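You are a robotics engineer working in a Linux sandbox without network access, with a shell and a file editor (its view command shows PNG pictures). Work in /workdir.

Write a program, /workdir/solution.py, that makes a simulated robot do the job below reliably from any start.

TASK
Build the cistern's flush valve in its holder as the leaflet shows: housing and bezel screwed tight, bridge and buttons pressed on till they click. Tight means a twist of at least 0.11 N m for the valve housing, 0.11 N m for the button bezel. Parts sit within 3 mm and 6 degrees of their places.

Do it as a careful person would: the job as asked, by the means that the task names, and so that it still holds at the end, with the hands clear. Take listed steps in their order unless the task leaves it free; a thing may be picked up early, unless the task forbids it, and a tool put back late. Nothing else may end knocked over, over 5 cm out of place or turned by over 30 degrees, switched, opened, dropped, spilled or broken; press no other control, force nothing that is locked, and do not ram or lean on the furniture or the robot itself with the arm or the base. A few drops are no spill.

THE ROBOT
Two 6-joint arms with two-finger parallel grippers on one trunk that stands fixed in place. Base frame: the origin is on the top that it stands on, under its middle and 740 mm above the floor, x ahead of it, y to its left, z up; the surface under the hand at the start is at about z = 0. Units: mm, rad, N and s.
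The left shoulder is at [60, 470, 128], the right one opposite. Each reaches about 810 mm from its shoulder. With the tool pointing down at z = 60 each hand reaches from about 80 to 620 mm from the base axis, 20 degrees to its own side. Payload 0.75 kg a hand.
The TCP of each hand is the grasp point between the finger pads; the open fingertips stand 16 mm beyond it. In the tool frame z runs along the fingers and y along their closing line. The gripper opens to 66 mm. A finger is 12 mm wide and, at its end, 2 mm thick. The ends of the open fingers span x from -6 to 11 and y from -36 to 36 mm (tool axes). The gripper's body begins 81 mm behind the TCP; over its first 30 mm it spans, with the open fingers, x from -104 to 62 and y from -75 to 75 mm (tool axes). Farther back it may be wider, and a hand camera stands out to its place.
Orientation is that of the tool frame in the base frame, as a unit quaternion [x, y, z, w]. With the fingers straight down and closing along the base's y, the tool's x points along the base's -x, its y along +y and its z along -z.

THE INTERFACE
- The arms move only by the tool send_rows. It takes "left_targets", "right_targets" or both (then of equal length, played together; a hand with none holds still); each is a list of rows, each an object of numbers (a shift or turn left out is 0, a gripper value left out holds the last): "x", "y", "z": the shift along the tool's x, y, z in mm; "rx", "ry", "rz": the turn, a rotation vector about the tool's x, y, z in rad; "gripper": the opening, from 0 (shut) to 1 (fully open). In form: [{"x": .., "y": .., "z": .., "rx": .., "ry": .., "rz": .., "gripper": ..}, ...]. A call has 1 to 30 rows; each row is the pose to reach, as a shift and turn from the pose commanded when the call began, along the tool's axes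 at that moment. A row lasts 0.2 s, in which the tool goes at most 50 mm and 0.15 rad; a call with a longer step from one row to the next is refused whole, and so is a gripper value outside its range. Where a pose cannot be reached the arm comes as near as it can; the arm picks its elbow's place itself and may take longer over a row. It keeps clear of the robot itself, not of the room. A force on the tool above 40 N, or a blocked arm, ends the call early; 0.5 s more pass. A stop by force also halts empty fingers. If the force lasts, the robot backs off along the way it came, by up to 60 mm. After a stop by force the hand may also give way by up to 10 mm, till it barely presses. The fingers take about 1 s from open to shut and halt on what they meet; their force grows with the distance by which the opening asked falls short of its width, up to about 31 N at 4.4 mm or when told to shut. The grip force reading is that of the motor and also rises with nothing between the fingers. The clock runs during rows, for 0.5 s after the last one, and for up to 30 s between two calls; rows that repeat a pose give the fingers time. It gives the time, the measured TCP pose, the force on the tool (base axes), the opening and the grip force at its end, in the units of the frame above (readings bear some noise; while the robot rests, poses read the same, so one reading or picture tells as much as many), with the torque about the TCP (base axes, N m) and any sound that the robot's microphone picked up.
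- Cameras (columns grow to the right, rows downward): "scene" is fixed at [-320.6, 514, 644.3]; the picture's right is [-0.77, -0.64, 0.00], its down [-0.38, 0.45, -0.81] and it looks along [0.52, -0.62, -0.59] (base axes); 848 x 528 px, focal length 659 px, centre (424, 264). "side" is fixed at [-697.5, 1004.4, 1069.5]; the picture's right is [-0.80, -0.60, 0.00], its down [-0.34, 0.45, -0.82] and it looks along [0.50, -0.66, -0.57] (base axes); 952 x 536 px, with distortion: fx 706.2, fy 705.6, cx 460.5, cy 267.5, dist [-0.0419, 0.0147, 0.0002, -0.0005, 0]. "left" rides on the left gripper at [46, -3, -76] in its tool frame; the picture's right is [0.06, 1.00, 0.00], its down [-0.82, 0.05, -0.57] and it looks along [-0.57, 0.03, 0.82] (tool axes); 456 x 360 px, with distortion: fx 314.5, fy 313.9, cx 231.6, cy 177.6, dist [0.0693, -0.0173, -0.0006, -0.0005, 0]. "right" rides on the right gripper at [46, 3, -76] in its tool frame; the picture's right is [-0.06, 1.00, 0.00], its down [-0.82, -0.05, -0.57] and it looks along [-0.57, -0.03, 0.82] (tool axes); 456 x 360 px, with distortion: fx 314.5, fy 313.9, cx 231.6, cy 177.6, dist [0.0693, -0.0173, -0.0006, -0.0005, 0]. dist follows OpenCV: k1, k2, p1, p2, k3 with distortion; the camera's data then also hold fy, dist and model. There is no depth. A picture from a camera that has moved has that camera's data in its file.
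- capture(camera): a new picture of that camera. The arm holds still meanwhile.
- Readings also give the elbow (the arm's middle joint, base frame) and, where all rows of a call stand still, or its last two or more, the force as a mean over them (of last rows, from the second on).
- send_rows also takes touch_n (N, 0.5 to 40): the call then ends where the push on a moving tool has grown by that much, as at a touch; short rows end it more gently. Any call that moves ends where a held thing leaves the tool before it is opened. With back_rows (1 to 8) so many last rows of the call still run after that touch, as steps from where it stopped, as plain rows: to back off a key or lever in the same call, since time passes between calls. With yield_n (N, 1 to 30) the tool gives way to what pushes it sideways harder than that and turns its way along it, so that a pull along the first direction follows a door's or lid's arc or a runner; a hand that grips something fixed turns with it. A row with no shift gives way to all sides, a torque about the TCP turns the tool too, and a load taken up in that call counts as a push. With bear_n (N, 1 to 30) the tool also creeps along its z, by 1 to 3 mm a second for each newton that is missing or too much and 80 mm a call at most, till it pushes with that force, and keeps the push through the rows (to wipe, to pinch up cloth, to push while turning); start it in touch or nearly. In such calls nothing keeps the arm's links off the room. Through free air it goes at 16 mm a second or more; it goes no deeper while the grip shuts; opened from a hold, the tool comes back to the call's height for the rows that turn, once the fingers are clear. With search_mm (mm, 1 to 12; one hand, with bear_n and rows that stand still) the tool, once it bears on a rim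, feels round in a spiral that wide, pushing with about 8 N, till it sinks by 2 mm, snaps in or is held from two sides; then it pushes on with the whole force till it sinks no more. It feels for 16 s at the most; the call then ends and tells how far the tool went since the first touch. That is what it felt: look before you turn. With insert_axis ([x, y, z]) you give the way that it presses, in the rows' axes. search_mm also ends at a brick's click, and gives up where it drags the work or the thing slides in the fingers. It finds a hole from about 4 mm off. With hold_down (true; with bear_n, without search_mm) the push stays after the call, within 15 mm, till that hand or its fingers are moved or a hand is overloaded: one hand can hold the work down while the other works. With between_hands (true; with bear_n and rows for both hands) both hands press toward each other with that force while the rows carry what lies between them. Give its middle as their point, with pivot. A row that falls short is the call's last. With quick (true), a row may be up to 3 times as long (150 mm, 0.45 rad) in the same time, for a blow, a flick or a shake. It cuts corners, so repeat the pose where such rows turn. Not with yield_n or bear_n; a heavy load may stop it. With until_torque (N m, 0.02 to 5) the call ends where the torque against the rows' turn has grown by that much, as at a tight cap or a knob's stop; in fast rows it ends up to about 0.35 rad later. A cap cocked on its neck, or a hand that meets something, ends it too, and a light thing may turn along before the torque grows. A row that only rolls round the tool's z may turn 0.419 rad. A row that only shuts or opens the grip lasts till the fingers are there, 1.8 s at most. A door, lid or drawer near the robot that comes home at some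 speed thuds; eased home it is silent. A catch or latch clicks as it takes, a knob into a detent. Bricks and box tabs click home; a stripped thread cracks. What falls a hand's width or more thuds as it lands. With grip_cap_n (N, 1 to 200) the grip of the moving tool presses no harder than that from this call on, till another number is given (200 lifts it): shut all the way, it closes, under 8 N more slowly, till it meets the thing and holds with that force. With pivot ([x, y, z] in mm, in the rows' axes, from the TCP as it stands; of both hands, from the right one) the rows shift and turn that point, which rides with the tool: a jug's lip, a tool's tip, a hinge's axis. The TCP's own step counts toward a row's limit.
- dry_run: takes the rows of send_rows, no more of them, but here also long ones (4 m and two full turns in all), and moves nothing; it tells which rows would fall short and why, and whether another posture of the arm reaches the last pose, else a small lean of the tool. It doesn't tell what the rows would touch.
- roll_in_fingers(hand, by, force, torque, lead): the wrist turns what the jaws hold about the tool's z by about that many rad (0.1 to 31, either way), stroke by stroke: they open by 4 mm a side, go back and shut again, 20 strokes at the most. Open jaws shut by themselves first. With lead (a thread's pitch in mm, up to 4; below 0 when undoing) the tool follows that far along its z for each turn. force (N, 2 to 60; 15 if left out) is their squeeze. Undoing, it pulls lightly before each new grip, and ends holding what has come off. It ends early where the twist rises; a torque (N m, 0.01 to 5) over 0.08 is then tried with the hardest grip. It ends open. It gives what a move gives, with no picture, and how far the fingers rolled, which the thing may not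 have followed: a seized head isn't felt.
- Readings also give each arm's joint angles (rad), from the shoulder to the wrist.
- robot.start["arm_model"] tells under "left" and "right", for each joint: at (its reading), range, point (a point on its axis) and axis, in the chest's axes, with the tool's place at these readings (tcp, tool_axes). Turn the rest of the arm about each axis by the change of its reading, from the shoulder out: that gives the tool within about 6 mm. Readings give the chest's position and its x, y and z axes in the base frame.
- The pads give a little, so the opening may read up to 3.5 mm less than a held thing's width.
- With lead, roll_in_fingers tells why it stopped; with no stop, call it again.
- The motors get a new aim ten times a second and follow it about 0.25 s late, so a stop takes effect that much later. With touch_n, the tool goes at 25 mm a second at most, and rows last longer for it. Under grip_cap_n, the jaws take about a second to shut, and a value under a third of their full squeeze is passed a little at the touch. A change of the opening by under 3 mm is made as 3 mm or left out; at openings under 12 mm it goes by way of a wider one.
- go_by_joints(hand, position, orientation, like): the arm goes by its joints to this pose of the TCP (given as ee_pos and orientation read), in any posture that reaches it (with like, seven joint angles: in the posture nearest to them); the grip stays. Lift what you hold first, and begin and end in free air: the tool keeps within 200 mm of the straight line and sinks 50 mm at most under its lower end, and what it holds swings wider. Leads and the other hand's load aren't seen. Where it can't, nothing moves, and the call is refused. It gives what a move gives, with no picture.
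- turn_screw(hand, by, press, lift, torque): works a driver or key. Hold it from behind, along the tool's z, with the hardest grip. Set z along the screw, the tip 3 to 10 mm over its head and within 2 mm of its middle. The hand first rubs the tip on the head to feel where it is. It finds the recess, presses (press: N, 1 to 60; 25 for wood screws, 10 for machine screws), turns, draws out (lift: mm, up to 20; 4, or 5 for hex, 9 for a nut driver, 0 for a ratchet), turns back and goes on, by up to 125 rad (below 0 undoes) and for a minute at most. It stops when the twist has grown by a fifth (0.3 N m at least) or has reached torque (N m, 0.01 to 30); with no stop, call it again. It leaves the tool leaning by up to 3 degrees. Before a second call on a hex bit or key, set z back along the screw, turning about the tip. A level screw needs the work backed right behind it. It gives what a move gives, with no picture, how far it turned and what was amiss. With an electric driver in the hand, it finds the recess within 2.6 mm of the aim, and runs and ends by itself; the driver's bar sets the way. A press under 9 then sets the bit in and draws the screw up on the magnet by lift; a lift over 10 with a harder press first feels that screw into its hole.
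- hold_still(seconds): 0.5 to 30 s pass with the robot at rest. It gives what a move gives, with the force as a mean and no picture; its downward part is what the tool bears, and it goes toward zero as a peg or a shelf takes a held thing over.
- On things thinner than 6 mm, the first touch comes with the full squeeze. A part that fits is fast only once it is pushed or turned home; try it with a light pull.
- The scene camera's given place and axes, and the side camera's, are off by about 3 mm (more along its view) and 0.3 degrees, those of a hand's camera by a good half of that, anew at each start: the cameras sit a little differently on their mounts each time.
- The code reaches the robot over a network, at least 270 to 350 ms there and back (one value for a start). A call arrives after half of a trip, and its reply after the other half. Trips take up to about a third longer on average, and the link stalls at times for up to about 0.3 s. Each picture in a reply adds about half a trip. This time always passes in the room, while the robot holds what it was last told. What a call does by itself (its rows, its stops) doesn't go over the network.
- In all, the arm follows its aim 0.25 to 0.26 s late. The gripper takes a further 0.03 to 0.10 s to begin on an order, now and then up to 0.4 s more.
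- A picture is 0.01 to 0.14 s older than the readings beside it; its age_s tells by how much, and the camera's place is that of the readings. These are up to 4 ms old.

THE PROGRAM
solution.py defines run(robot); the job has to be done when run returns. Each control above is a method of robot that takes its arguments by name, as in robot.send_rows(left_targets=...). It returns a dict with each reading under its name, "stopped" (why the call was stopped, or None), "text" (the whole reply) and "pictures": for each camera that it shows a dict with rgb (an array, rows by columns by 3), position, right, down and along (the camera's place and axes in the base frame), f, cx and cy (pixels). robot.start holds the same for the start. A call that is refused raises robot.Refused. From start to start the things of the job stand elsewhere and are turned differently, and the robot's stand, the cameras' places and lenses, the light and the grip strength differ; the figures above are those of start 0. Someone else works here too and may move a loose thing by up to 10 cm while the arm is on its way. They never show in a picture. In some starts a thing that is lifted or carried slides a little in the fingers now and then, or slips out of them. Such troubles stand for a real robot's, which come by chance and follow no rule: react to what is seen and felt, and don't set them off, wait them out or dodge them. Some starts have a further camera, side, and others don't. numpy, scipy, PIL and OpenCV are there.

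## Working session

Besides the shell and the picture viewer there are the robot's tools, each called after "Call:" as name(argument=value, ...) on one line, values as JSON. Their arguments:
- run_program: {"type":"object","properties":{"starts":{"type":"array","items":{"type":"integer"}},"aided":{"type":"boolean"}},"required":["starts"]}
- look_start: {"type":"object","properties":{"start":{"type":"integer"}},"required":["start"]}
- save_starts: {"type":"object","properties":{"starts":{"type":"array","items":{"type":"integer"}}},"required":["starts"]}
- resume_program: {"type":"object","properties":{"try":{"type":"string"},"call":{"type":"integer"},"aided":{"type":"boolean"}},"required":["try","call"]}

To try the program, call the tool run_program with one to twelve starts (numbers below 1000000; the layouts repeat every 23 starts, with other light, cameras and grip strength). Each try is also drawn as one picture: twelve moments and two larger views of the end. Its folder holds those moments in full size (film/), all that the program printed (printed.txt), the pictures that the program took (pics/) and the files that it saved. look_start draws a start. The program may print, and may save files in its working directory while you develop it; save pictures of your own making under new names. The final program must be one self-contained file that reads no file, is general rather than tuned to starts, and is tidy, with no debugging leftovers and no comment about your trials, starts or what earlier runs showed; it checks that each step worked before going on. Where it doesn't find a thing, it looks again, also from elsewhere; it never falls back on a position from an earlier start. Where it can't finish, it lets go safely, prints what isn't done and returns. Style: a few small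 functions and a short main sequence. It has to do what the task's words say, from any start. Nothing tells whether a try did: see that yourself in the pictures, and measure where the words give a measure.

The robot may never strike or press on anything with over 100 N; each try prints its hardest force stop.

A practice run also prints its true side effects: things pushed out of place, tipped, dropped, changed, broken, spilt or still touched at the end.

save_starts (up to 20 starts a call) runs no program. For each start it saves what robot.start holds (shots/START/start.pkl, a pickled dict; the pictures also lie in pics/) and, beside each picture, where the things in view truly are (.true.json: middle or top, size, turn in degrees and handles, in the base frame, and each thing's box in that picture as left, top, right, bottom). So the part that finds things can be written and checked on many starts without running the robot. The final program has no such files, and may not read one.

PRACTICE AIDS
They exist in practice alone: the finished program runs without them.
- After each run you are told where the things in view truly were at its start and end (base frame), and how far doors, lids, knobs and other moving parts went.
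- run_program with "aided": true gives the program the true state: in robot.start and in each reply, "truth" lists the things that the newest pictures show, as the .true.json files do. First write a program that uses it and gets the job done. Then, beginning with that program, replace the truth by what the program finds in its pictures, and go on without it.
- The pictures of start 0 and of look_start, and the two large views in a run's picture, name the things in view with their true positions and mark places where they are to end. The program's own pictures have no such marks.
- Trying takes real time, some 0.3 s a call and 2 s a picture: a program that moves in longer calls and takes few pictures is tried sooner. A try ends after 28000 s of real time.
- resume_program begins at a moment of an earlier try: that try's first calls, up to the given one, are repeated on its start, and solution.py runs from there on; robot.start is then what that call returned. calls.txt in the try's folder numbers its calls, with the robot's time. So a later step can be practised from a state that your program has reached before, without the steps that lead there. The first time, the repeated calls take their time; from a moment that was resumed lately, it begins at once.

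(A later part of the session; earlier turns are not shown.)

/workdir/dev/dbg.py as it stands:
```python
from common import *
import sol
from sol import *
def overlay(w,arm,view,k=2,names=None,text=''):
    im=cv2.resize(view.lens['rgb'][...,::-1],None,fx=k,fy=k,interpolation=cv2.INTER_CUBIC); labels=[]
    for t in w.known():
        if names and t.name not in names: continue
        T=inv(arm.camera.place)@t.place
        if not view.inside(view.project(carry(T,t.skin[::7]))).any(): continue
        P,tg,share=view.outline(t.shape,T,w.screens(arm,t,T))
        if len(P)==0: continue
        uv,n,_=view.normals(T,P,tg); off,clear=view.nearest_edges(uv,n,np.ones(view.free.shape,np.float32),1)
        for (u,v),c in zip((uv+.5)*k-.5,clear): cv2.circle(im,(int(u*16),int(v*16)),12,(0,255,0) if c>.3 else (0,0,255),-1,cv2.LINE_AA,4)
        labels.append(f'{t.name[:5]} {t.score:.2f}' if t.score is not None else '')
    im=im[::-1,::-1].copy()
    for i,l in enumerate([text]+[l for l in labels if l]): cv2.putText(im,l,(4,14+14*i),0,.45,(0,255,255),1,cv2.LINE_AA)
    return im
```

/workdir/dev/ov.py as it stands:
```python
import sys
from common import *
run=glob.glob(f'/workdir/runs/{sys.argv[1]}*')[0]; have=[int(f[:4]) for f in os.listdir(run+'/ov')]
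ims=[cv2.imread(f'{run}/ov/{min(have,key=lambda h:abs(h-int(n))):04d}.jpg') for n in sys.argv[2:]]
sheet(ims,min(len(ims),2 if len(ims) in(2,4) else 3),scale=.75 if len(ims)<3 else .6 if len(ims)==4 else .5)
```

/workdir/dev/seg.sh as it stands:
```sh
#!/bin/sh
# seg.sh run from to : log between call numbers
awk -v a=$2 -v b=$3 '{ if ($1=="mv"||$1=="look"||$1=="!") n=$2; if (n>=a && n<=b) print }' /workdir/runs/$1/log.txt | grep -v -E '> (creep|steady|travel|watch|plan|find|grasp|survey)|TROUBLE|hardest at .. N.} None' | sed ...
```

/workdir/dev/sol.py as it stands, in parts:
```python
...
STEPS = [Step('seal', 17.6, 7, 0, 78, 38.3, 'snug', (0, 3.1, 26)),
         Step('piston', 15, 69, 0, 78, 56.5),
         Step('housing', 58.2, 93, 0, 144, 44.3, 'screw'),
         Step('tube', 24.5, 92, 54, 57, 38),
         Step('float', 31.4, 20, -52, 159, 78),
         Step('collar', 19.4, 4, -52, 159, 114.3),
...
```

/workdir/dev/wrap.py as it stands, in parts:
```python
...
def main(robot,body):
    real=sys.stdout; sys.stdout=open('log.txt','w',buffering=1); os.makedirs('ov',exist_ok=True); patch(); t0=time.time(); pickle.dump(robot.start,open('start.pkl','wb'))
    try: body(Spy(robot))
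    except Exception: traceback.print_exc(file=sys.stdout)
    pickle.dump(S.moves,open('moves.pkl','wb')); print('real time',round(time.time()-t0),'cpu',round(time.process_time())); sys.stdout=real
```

Call:
run_program(starts=[161,162,164,167,168,170,172,176,177,179,183,182])

```text
start 161: the program ran to its end; ended at 1309 s after 941 calls; force stops 0; side effects: none; picture: runs/036_start161/film.png
truly, at the start (base frame, mm): rubber seal middle [89.0, 183.0, 9.0], turned -86.0 degrees; valve piston middle [-16.0, 140.0, 44.0], turned -103.0 degrees; overflow tube middle [170.0, -242.0, 63.0], turned -90.0 degrees; float middle [198.0, 109.0, 18.0], turned -89.0 degrees; stop collar middle [167.0, 282.0, 7.0], turned -62.0 degrees; push rod middle [170.0, -152.0, 30.0], turned -90.0 degrees; push rod middle [170.0, -192.0, 30.0], turned -90.0 degrees; valve housing middle [76.0, 263.0, 55.0], turned -92.0 degrees; valve bridge middle [71.0, -193.0, 17.0], turned -82.0 degrees; button bezel middle [244.0, -350.0, 22.0], turned -86.0 degrees; large flush button middle [-42.0, -236.0, 11.0], turned -56.0 degrees; small flush button middle [163.0, -386.0, 11.0], turned -129.0 degrees; leaflet middle [451.0, 127.0, 133.0], turned -74.0 degrees; valve outlet middle [130.0, -5.0, 81.0], turned -90.0 degrees
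truly, at the end (base frame, mm): rubber seal middle [131.0, 0.0, 47.0], turned -36.0 degrees; valve piston middle [131.0, 0.0, 100.0], turned -61.0 degrees; overflow tube middle [128.0, -53.0, 93.0], turned -64.0 degrees; float middle [135.0, 52.0, 96.0], turned -108.0 degrees; stop collar middle [135.0, 52.0, 121.0], turned -129.0 degrees; push rod middle [132.0, 10.0, 174.0], turned -82.0 degrees; push rod middle [130.0, -10.0, 174.0], turned -60.0 degrees; valve housing middle [131.0, 0.0, 93.0], turned -92.0 degrees; valve bridge middle [131.0, -5.0, 157.0], turned -94.0 degrees; button bezel middle [131.0, 0.0, 184.0], turned -25.0 degrees; large flush button middle [131.0, -9.0, 207.0], turned -94.0 degrees; small flush button middle [132.0, 12.0, 207.0], turned -92.0 degrees; leaflet middle [451.0, 127.0, 133.0], turned -74.0 degrees; valve outlet middle [131.0, -5.0, 81.0], turned -94.0 degrees
The flush valve is built.

start 162: the program ran to its end; ended at 282 s after 139 calls; force stops 0; side effects: none; picture: runs/036_start162/film.png
truly, at the start (base frame, mm): rubber seal middle [233.0, 150.0, 9.0], turned -77.0 degrees; valve piston middle [30.0, 156.0, 44.0], turned -74.0 degrees; overflow tube middle [170.0, -242.0, 63.0], turned -90.0 degrees; float middle [130.0, 194.0, 18.0], turned -121.0 degrees; stop collar middle [147.0, 324.0, 7.0], turned -56.0 degrees; push rod middle [170.0, -152.0, 30.0], turned -90.0 degrees; push rod middle [170.0, -192.0, 30.0], turned -90.0 degrees; valve housing middle [17.0, 285.0, 55.0], turned -76.0 degrees; valve bridge middle [36.0, -161.0, 17.0], turned -72.0 degrees; button bezel middle [134.0, -332.0, 22.0], turned -101.0 degrees; large flush button middle [-20.0, -277.0, 11.0],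 turned -113.0 degrees; small flush button middle [90.0, -267.0, 11.0], turned -69.0 degrees; leaflet middle [393.0, -124.0, 133.0], turned -102.0 degrees; valve outlet middle [130.0, -5.0, 81.0], turned -90.0 degrees
truly, at the end (base frame, mm): rubber seal middle [147.0, 20.0, 106.0], turned -82.0 degrees; valve piston middle [30.0, 156.0, 44.0], turned -74.0 degrees; overflow tube middle [170.0, -242.0, 63.0], turned -90.0 degrees; float middle [130.0, 194.0, 18.0], turned -121.0 degrees; stop collar middle [147.0, 324.0, 7.0], turned -56.0 degrees; push rod middle [170.0, -152.0, 30.0], turned -90.0 degrees; push rod middle [170.0, -192.0, 30.0], turned -90.0 degrees; valve housing middle [17.0, 285.0, 55.0], turned -76.0 degrees; valve bridge middle [36.0, -161.0, 17.0], turned -72.0 degrees; button bezel middle [134.0, -332.0, 22.0], turned -101.0 degrees; large flush button middle [-20.0, -277.0, 11.0], turned -113.0 degrees; small flush button middle [90.0, -267.0, 11.0], turned -69.0 degrees; leaflet middle [393.0, -124.0, 133.0], turned -102.0 degrees; valve outlet middle [148.0, 15.0, 107.0], turned -83.0 degrees
Fitting the seal: the seal does not go into its place.
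Fitting the seal: no free way for the left hand.
Fitting the seal: no free way for the left hand.
Fitting the seal: no free way for the left hand.
Fitting the seal: no free way for the left hand.
Fitting the seal: no free way for the left hand.
Fitting the seal: no free way for the left hand.
Not done: seal, piston, housing, tube, float, collar, bridge, first rod, second rod, bezel, small button, large button.

start 164: the program ran to its end; ended at 1156 s after 712 calls; force stops 0; side effects: none; picture: runs/036_start164/film.png
truly, at the start (base frame, mm): rubber seal middle [20.0, -114.0, 9.0], turned 116.0 degrees; valve piston middle [196.0, -139.0, 44.0], turned 86.0 degrees; overflow tube middle [130.0, 242.0, 63.0], turned 90.0 degrees; float middle [135.0, -258.0, 18.0], turned 62.0 degrees; stop collar middle [221.0, -371.0, 7.0], turned 57.0 degrees; push rod middle [130.0, 152.0, 30.0], turned 90.0 degrees; push rod middle [130.0, 192.0, 30.0], turned 90.0 degrees; valve housing middle [266.0, -284.0, 55.0], turned 123.0 degrees; valve bridge middle [315.0, 175.0, 17.0], turned 106.0 degrees; button bezel middle [54.0, 318.0, 22.0], turned 121.0 degrees; large flush button middle [209.0, 181.0, 11.0], turned 134.0 degrees; small flush button middle [251.0, 361.0, 11.0], turned 46.0 degrees; valve outlet middle [170.0, 5.0, 81.0], turned 90.0 degrees
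truly, at the end (base frame, mm): rubber seal middle [169.0, 0.0, 47.0], turned 113.0 degrees; valve piston middle [169.0, 0.0, 100.0], turned 82.0 degrees; overflow tube middle [172.0, 54.0, 93.0], turned 72.0 degrees; float middle [166.0, -52.0, 96.0], turned 73.0 degrees; stop collar middle [166.0, -52.0, 121.0], turned 110.0 degrees; push rod middle [169.0, 10.0, 174.0], turned 98.0 degrees; push rod middle [168.0, -9.0, 174.0], turned 86.0 degrees; valve housing middle [169.0, 0.0, 93.0], turned 152.0 degrees; valve bridge middle [169.0, 5.0, 157.0], turned 87.0 degrees; button bezel middle [169.0, 0.0, 184.0], turned 134.0 degrees; large flush button middle [169.0, 9.0, 207.0], turned 87.0 degrees; small flush button middle [168.0, -12.0, 207.0], turned 88.0 degrees; valve outlet middle [169.0, 6.0, 81.0], turned 86.0 degrees
The flush valve is built.

start 167: the program ran to its end; ended at 1177 s after 726 calls; force stops 0; side effects: none; picture: runs/036_start167/film.png
truly, at the start (base frame, mm): rubber seal middle [101.0, -121.0, 9.0], turned 114.0 degrees; valve piston middle [212.0, -102.0, 44.0], turned 73.0 degrees; overflow tube middle [130.0, 242.0, 63.0], turned 90.0 degrees; float middle [203.0, -228.0, 18.0], turned 107.0 degrees; stop collar middle [26.0, -321.0, 7.0], turned 107.0 degrees; push rod middle [130.0, 152.0, 30.0], turned 90.0 degrees; push rod middle [130.0, 192.0, 30.0], turned 90.0 degrees; valve housing middle [292.0, -272.0, 55.0], turned 70.0 degrees; valve bridge middle [270.0, 109.0, 17.0], turned 93.0 degrees; button bezel middle [162.0, 335.0, 22.0], turned 64.0 degrees; large flush button middle [318.0, 229.0, 11.0], turned 129.0 degrees; small flush button middle [325.0, 291.0, 11.0], turned 93.0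 degrees; valve outlet middle [170.0, 5.0, 81.0], turned 90.0 degrees
truly, at the end (base frame, mm): rubber seal middle [169.0, 0.0, 47.0], turned 81.0 degrees; valve piston middle [169.0, 0.0, 100.0], turned 56.0 degrees; overflow tube middle [171.0, 54.0, 93.0], turned 71.0 degrees; float middle [166.0, -52.0, 96.0], turned 133.0 degrees; stop collar middle [166.0, -52.0, 121.0], turned 88.0 degrees; push rod middle [168.0, -10.0, 174.0], turned 120.0 degrees; push rod middle [169.0, 10.0, 174.0], turned 75.0 degrees; valve housing middle [169.0, 0.0, 93.0], turned 100.0 degrees; valve bridge middle [169.0, 5.0, 157.0], turned 86.0 degrees; button bezel middle [169.0, 0.0, 184.0], turned 50.0 degrees; large flush button middle [169.0, 9.0, 207.0], turned 83.0 degrees; small flush button middle [168.0, -12.0, 207.0], turned 84.0 degrees; valve outlet middle [169.0, 6.0, 81.0], turned 87.0 degrees
The flush valve is built.

start 168: the program ran to its end; ended at 1409 s after 1158 calls; force stops 0; side effects: none; picture: runs/036_start168/film.png
truly, at the start (base frame, mm): rubber seal middle [61.0, 111.0, 9.0], turned -87.0 degrees; valve piston middle [26.0, 204.0, 44.0], turned -63.0 degrees; overflow tube middle [170.0, -242.0, 63.0], turned -90.0 degrees; float middle [165.0, 188.0, 18.0], turned -124.0 degrees; stop collar middle [239.0, 278.0, 7.0], turned -109.0 degrees; push rod middle [170.0, -152.0, 30.0], turned -90.0 degrees; push rod middle [170.0, -192.0, 30.0], turned -90.0 degrees; valve housing middle [29.0, 318.0, 55.0], turned -60.0 degrees; valve bridge middle [-17.0, -131.0, 17.0], turned -84.0 degrees; button bezel middle [282.0, -285.0, 22.0], turned -98.0 degrees; large flush button middle [71.0, -307.0, 11.0], turned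 -49.0 degrees; small flush button middle [181.0, -378.0, 11.0], turned -87.0 degrees; leaflet middle [380.0, 4.0, 133.0], turned -101.0 degrees; valve outlet middle [130.0, -5.0, 81.0], turned -90.0 degrees
truly, at the end (base frame, mm): rubber seal middle [131.0, 0.0, 47.0], turned -76.0 degrees; valve piston middle [131.0, -1.0, 100.0], turned -51.0 degrees; overflow tube middle [128.0, -55.0, 93.0], turned -70.0 degrees; float middle [133.0, 51.0, 96.0], turned -143.0 degrees; stop collar middle [134.0, 51.0, 121.0], turned -113.0 degrees; push rod middle [130.0, -11.0, 174.0], turned -77.0 degrees; push rod middle [132.0, 10.0, 174.0], turned -82.0 degrees; valve housing middle [131.0, -1.0, 93.0], turned -27.0 degrees; valve bridge middle [130.0, -5.0, 157.0], turned -94.0 degrees; button bezel middle [131.0, -1.0, 184.0], turned -39.0 degrees; large flush button middle [130.0, -10.0, 207.0], turned -92.0 degrees; small flush button middle [131.0, 11.0, 207.0], turned -93.0 degrees; valve outlet middle [130.0, -6.0, 81.0], turned -93.0 degrees; leaflet middle [380.0, 4.0, 133.0], turned -101.0 degrees
The flush valve is built.

start 170: the program ran to its end; ended at 1316 s after 884 calls; force stops 0; side effects: none; picture: runs/036_start170/film.png
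truly, at the start (base frame, mm): rubber seal middle [209.0, 119.0, 9.0], turned -118.0 degrees; valve piston middle [-28.0, 95.0, 44.0], turned -115.0 degrees; overflow tube middle [170.0, -242.0, 63.0], turned -90.0 degrees; float middle [221.0, 240.0, 18.0], turned -122.0 degrees; stop collar middle [233.0, 363.0, 7.0], turned -53.0 degrees; push rod middle [170.0, -152.0, 30.0], turned -90.0 degrees; push rod middle [170.0, -192.0, 30.0], turned -90.0 degrees; valve housing middle [14.0, 264.0, 55.0], turned -87.0 degrees; valve bridge middle [24.0, -170.0, 17.0], turned -59.0 degrees; button bezel middle [190.0, -349.0, 22.0], turned -79.0 degrees; large flush button middle [-10.0, -285.0, 11.0], turned -110.0 degrees; small flush button middle [81.0, -329.0, 11.0], turned -105.0 degrees; leaflet middle [395.0, -58.0, 133.0], turned -101.0 degrees; valve outlet middle [130.0, -6.0, 81.0], turned -90.0 degrees
truly, at the end (base frame, mm): rubber seal middle [131.0, 0.0, 47.0], turned -107.0 degrees; valve piston middle [131.0, -1.0, 100.0], turned 32.0 degrees; overflow tube middle [128.0, -55.0, 93.0], turned -63.0 degrees; float middle [134.0, 51.0, 96.0], turned -160.0 degrees; stop collar middle [134.0, 51.0, 121.0], turned -72.0 degrees; push rod middle [130.0, -11.0, 174.0], turned -82.0 degrees; push rod middle [131.0, 9.0, 174.0], turned -82.0 degrees; valve housing middle [131.0, -1.0, 93.0], turned -71.0 degrees; valve bridge middle [131.0, -6.0, 157.0], turned -93.0 degrees; button bezel middle [131.0, -1.0, 184.0], turned -48.0 degrees; large flush button middle [130.0, -10.0, 207.0], turned -95.0 degrees; small flush button middle [132.0, 11.0, 207.0], turned -93.0 degrees; leaflet middle [395.0, -58.0, 133.0], turned -101.0 degrees; valve outlet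 middle [131.0, -6.0, 81.0], turned -94.0 degrees
The flush valve is built.

start 172: the program ran to its end; ended at 1323 s after 826 calls; force stops 0; side effects: none; picture: runs/036_start172/film.png
truly, at the start (base frame, mm): rubber seal middle [157.0, 136.0, 9.0], turned -61.0 degrees; valve piston middle [-26.0, 127.0, 44.0], turned -90.0 degrees; overflow tube middle [170.0, -242.0, 63.0], turned -90.0 degrees; float middle [262.0, 220.0, 18.0], turned -65.0 degrees; stop collar middle [185.0, 223.0, 7.0], turned -129.0 degrees; push rod middle [170.0, -152.0, 30.0], turned -90.0 degrees; push rod middle [170.0, -192.0, 30.0], turned -90.0 degrees; valve housing middle [31.0, 264.0, 55.0], turned -101.0 degrees; valve bridge middle [33.0, -163.0, 17.0], turned -65.0 degrees; button bezel middle [278.0, -307.0, 22.0], turned -125.0 degrees; large flush button middle [20.0, -297.0, 11.0], turned -61.0 degrees; small flush button middle [91.0, -326.0, 11.0], turned -92.0 degrees; leaflet middle [473.0, 111.0, 133.0], turned -93.0 degrees; valve outlet middle [130.0, -6.0, 81.0], turned -90.0 degrees
truly, at the end (base frame, mm): rubber seal middle [131.0, 0.0, 47.0], turned -35.0 degrees; valve piston middle [131.0, -1.0, 100.0], turned -48.0 degrees; overflow tube middle [128.0, -54.0, 93.0], turned -63.0 degrees; float middle [134.0, 51.0, 96.0], turned -99.0 degrees; stop collar middle [134.0, 51.0, 121.0], turned -146.0 degrees; push rod middle [131.0, 9.0, 174.0], turned -82.0 degrees; push rod middle [130.0, -11.0, 174.0], turned -82.0 degrees; valve housing middle [131.0, -1.0, 93.0], turned -89.0 degrees; valve bridge middle [131.0, -6.0, 157.0], turned -93.0 degrees; button bezel middle [131.0, -1.0, 184.0], turned -61.0 degrees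; large flush button middle [130.0, -10.0, 207.0], turned -93.0 degrees; small flush button middle [131.0, 11.0, 207.0], turned -93.0 degrees; leaflet middle [473.0, 111.0, 133.0], turned -93.0 degrees; valve outlet middle [130.0, -6.0, 81.0], turned -93.0 degrees
Fitting the seal: the seal is not where it was.
The flush valve is built.

start 176: the program ran to its end; ended at 1347 s after 962 calls; force stops 0; side effects: none; picture: runs/036_start176/film.png
truly, at the start (base frame, mm): rubber seal middle [73.0, 148.0, 9.0], turned -102.0 degrees; valve piston middle [-29.0, 114.0, 44.0], turned -79.0 degrees; overflow tube middle [170.0, -242.0, 63.0], turned -90.0 degrees; float middle [233.0, 233.0, 18.0], turned -58.0 degrees; stop collar middle [119.0, 227.0, 7.0], turned -71.0 degrees; push rod middle [170.0, -152.0, 30.0], turned -90.0 degrees; push rod middle [170.0, -192.0, 30.0], turned -90.0 degrees; valve housing middle [-15.0, 222.0, 55.0], turned -93.0 degrees; valve bridge middle [-16.0, -137.0, 17.0], turned -82.0 degrees; button bezel middle [249.0, -301.0, 22.0], turned -90.0 degrees; large flush button middle [58.0, -284.0, 11.0], turned -64.0 degrees; small flush button middle [17.0, -351.0, 11.0], turned -106.0 degrees; leaflet middle [435.0, -104.0, 133.0], turned -82.0 degrees; valve outlet middle [130.0, -6.0, 81.0], turned -90.0 degrees
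truly, at the end (base frame, mm): rubber seal middle [131.0, 0.0, 47.0], turned -75.0 degrees; valve piston middle [131.0, 0.0, 100.0], turned -112.0 degrees; overflow tube middle [130.0, -54.0, 93.0], turned -62.0 degrees; float middle [133.0, 52.0, 96.0], turned -89.0 degrees; stop collar middle [133.0, 52.0, 121.0], turned -73.0 degrees; push rod middle [131.0, -10.0, 174.0], turned -82.0 degrees; push rod middle [132.0, 10.0, 174.0], turned -82.0 degrees; valve housing middle [131.0, 0.0, 93.0], turned -59.0 degrees; valve bridge middle [131.0, -5.0, 157.0], turned -93.0 degrees; button bezel middle [131.0, 0.0, 184.0], turned -25.0 degrees; large flush button middle [131.0, -10.0, 207.0], turned -92.0 degrees; small flush button middle [132.0, 12.0, 207.0], turned -94.0 degrees; leaflet middle [435.0, -104.0, 133.0], turned -82.0 degrees; valve outlet middle [131.0, -6.0, 81.0], turned -92.0 degrees
Fitting the bridge: the bridge is not where it was.
Fitting the small button: the right arm was stopped: stopped in row 23 (right hand): the arm was blocked (arm near the robot's body); the commanded pose is now the measured one.
The flush valve is built.

start 177: the program ran to its end; ended at 1213 s after 779 calls; force stops 0; side effects: none; picture: runs/036_start177/film.png
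truly, at the start (base frame, mm): rubber seal middle [121.0, 172.0, 9.0], turned -98.0 degrees; valve piston middle [-22.0, 130.0, 44.0], turned -64.0 degrees; overflow tube middle [170.0, -242.0, 63.0], turned -90.0 degrees; float middle [201.0, 210.0, 18.0], turned -114.0 degrees; stop collar middle [35.0, 210.0, 7.0], turned -92.0 degrees; push rod middle [170.0, -152.0, 30.0], turned -90.0 degrees; push rod middle [170.0, -192.0, 30.0], turned -90.0 degrees; valve housing middle [52.0, 274.0, 55.0], turned -113.0 degrees; valve bridge middle [-16.0, -178.0, 17.0], turned -76.0 degrees; button bezel middle [186.0, -363.0, 22.0], turned -52.0 degrees; large flush button middle [85.0, -249.0, 11.0], turned -76.0 degrees; small flush button middle [20.0, -318.0, 11.0], turned -108.0 degrees; leaflet middle [390.0, 71.0, 133.0], turned -99.0 degrees; valve outlet middle [130.0, -6.0, 81.0], turned -90.0 degrees
truly, at the end (base frame, mm): rubber seal middle [131.0, 0.0, 47.0], turned -102.0 degrees; valve piston middle [131.0, 0.0, 100.0], turned -86.0 degrees; overflow tube middle [128.0, -54.0, 93.0], turned -64.0 degrees; float middle [134.0, 51.0, 96.0], turned -162.0 degrees; stop collar middle [134.0, 51.0, 121.0], turned -95.0 degrees; push rod middle [132.0, 9.0, 174.0], turned -105.0 degrees; push rod middle [130.0, -10.0, 174.0], turned -60.0 degrees; valve housing middle [131.0, 0.0, 93.0], turned -102.0 degrees; valve bridge middle [131.0, -5.0, 157.0], turned -94.0 degrees; button bezel middle [131.0, 0.0, 184.0], turned -11.0 degrees; large flush button middle [130.0, -10.0, 207.0], turned -93.0 degrees; small flush button middle [132.0, 12.0, 207.0], turned -92.0 degrees; leaflet middle [390.0, 71.0, 133.0], turned -99.0 degrees; valve outlet middle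 [131.0, -6.0, 81.0], turned -94.0 degrees
The flush valve is built.

start 179: the program ran to its end; ended at 1271 s after 908 calls; force stops 0; side effects: none; picture: runs/036_start179/film.png
truly, at the start (base frame, mm): rubber seal middle [118.0, 160.0, 9.0], turned -54.0 degrees; valve piston middle [20.0, 117.0, 44.0], turned -88.0 degrees; overflow tube middle [170.0, -242.0, 63.0], turned -90.0 degrees; float middle [200.0, 179.0, 18.0], turned -103.0 degrees; stop collar middle [154.0, 269.0, 7.0], turned -51.0 degrees; push rod middle [170.0, -152.0, 30.0], turned -90.0 degrees; push rod middle [170.0, -192.0, 30.0], turned -90.0 degrees; valve housing middle [61.0, 276.0, 55.0], turned -105.0 degrees; valve bridge middle [50.0, -159.0, 17.0], turned -70.0 degrees; button bezel middle [285.0, -323.0, 22.0], turned -120.0 degrees; large flush button middle [73.0, -304.0, 11.0], turned -103.0 degrees; small flush button middle [154.0, -332.0, 11.0], turned -80.0 degrees; leaflet middle [390.0, 17.0, 133.0], turned -78.0 degrees; valve outlet middle [130.0, -5.0, 81.0], turned -90.0 degrees
truly, at the end (base frame, mm): rubber seal middle [131.0, 0.0, 47.0], turned -35.0 degrees; valve piston middle [132.0, 0.0, 100.0], turned -105.0 degrees; overflow tube middle [129.0, -54.0, 93.0], turned -63.0 degrees; float middle [134.0, 51.0, 96.0], turned -115.0 degrees; stop collar middle [134.0, 51.0, 121.0], turned -71.0 degrees; push rod middle [131.0, -10.0, 174.0], turned -59.0 degrees; push rod middle [132.0, 10.0, 174.0], turned -94.0 degrees; valve housing middle [131.0, 0.0, 93.0], turned -103.0 degrees; valve bridge middle [131.0, -5.0, 157.0], turned -93.0 degrees; button bezel middle [131.0, 0.0, 184.0], turned -55.0 degrees; large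 flush button middle [131.0, -10.0, 207.0], turned -93.0 degrees; small flush button middle [132.0, 12.0, 207.0], turned -95.0 degrees; valve outlet middle [131.0, -6.0, 81.0], turned -93.0 degrees; leaflet middle [390.0, 17.0, 133.0], turned -78.0 degrees
Fitting the seal: the seal is not where it was.
Fitting the seal: the seal is not where it was.
The flush valve is built.

start 183: the program ran to its end; ended at 1227 s after 744 calls; force stops 0; side effects: none; picture: runs/036_start183/film.png
truly, at the start (base frame, mm): rubber seal middle [113.0, 165.0, 9.0], turned -119.0 degrees; valve piston middle [-8.0, 166.0, 44.0], turned -113.0 degrees; overflow tube middle [170.0, -242.0, 63.0], turned -90.0 degrees; float middle [184.0, 149.0, 18.0], turned -70.0 degrees; stop collar middle [152.0, 354.0, 7.0], turned -99.0 degrees; push rod middle [170.0, -152.0, 30.0], turned -90.0 degrees; push rod middle [170.0, -192.0, 30.0], turned -90.0 degrees; valve housing middle [66.0, 326.0, 55.0], turned -126.0 degrees; valve bridge middle [47.0, -191.0, 17.0], turned -83.0 degrees; button bezel middle [238.0, -303.0, 22.0], turned -94.0 degrees; large flush button middle [54.0, -309.0, 11.0], turned -75.0 degrees; small flush button middle [-40.0, -309.0, 11.0], turned -135.0 degrees; leaflet middle [356.0, 134.0, 133.0], turned -82.0 degrees; valve outlet middle [130.0, -6.0, 81.0], turned -90.0 degrees
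truly, at the end (base frame, mm): rubber seal middle [131.0, 1.0, 47.0], turned -78.0 degrees; valve piston middle [131.0, 0.0, 100.0], turned -93.0 degrees; overflow tube middle [128.0, -53.0, 93.0], turned -65.0 degrees; float middle [134.0, 53.0, 96.0], turned -87.0 degrees; stop collar middle [134.0, 52.0, 121.0], turned -132.0 degrees; push rod middle [130.0, -10.0, 174.0], turned -86.0 degrees; push rod middle [131.0, 10.0, 174.0], turned -82.0 degrees; valve housing middle [131.0, 0.0, 93.0], turned -110.0 degrees; valve bridge middle [131.0, -4.0, 157.0], turned -94.0 degrees; button bezel middle [131.0, 0.0, 184.0], turned -62.0 degrees; large flush button middle [130.0, -9.0, 207.0], turned -94.0 degrees; small flush button middle [132.0, 13.0, 207.0], turned -94.0 degrees; leaflet middle [356.0, 134.0, 133.0], turned -82.0 degrees; valve outlet middle [131.0, -5.0, 81.0], turned -93.0 degrees
The flush valve is built.

start 182: the program ran to its end; ended at 1502 s after 1116 calls; force stops 0; side effects: none; picture: runs/036_start182/film.png
truly, at the start (base frame, mm): rubber seal middle [88.0, 199.0, 9.0], turned -113.0 degrees; valve piston middle [-26.0, 121.0, 44.0], turned -102.0 degrees; overflow tube middle [170.0, -192.0, 63.0], turned -90.0 degrees; float middle [155.0, 187.0, 18.0], turned -87.0 degrees; stop collar middle [26.0, 333.0, 7.0], turned -112.0 degrees; push rod middle [170.0, -102.0, 30.0], turned -90.0 degrees; push rod middle [170.0, -142.0, 30.0], turned -90.0 degrees; valve housing middle [88.0, 317.0, 55.0], turned -97.0 degrees; valve bridge middle [69.0, -133.0, 17.0], turned -94.0 degrees; button bezel middle [139.0, -295.0, 22.0], turned -97.0 degrees; large flush button middle [-35.0, -176.0, 11.0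], turned -51.0 degrees; small flush button middle [-29.0, -339.0, 11.0], turned -117.0 degrees; leaflet middle [374.0, -22.0, 133.0], turned -80.0 degrees; valve outlet middle [130.0, 45.0, 81.0], turned -90.0 degrees
truly, at the end (base frame, mm): rubber seal middle [131.0, 50.0, 47.0], turned -86.0 degrees; valve piston middle [131.0, 50.0, 100.0], turned -31.0 degrees; overflow tube middle [128.0, -3.0, 93.0], turned -63.0 degrees; float middle [134.0, 101.0, 96.0], turned -106.0 degrees; stop collar middle [133.0, 101.0, 121.0], turned -101.0 degrees; push rod middle [130.0, 40.0, 174.0], turned -82.0 degrees; push rod middle [131.0, 60.0, 174.0], turned -80.0 degrees; valve housing middle [131.0, 50.0, 93.0], turned -114.0 degrees; valve bridge middle [130.0, 45.0, 157.0], turned -93.0 degrees; button bezel middle [131.0, 50.0, 184.0], turned -80.0 degrees; large flush button middle [130.0, 41.0, 207.0], turned -94.0 degrees; small flush button middle [131.0, 62.0, 207.0], turned -93.0 degrees; valve outlet middle [130.0, 44.0, 81.0], turned -93.0 degrees; leaflet middle [374.0, -22.0, 133.0], turned -80.0 degrees
The flush valve is built.
```

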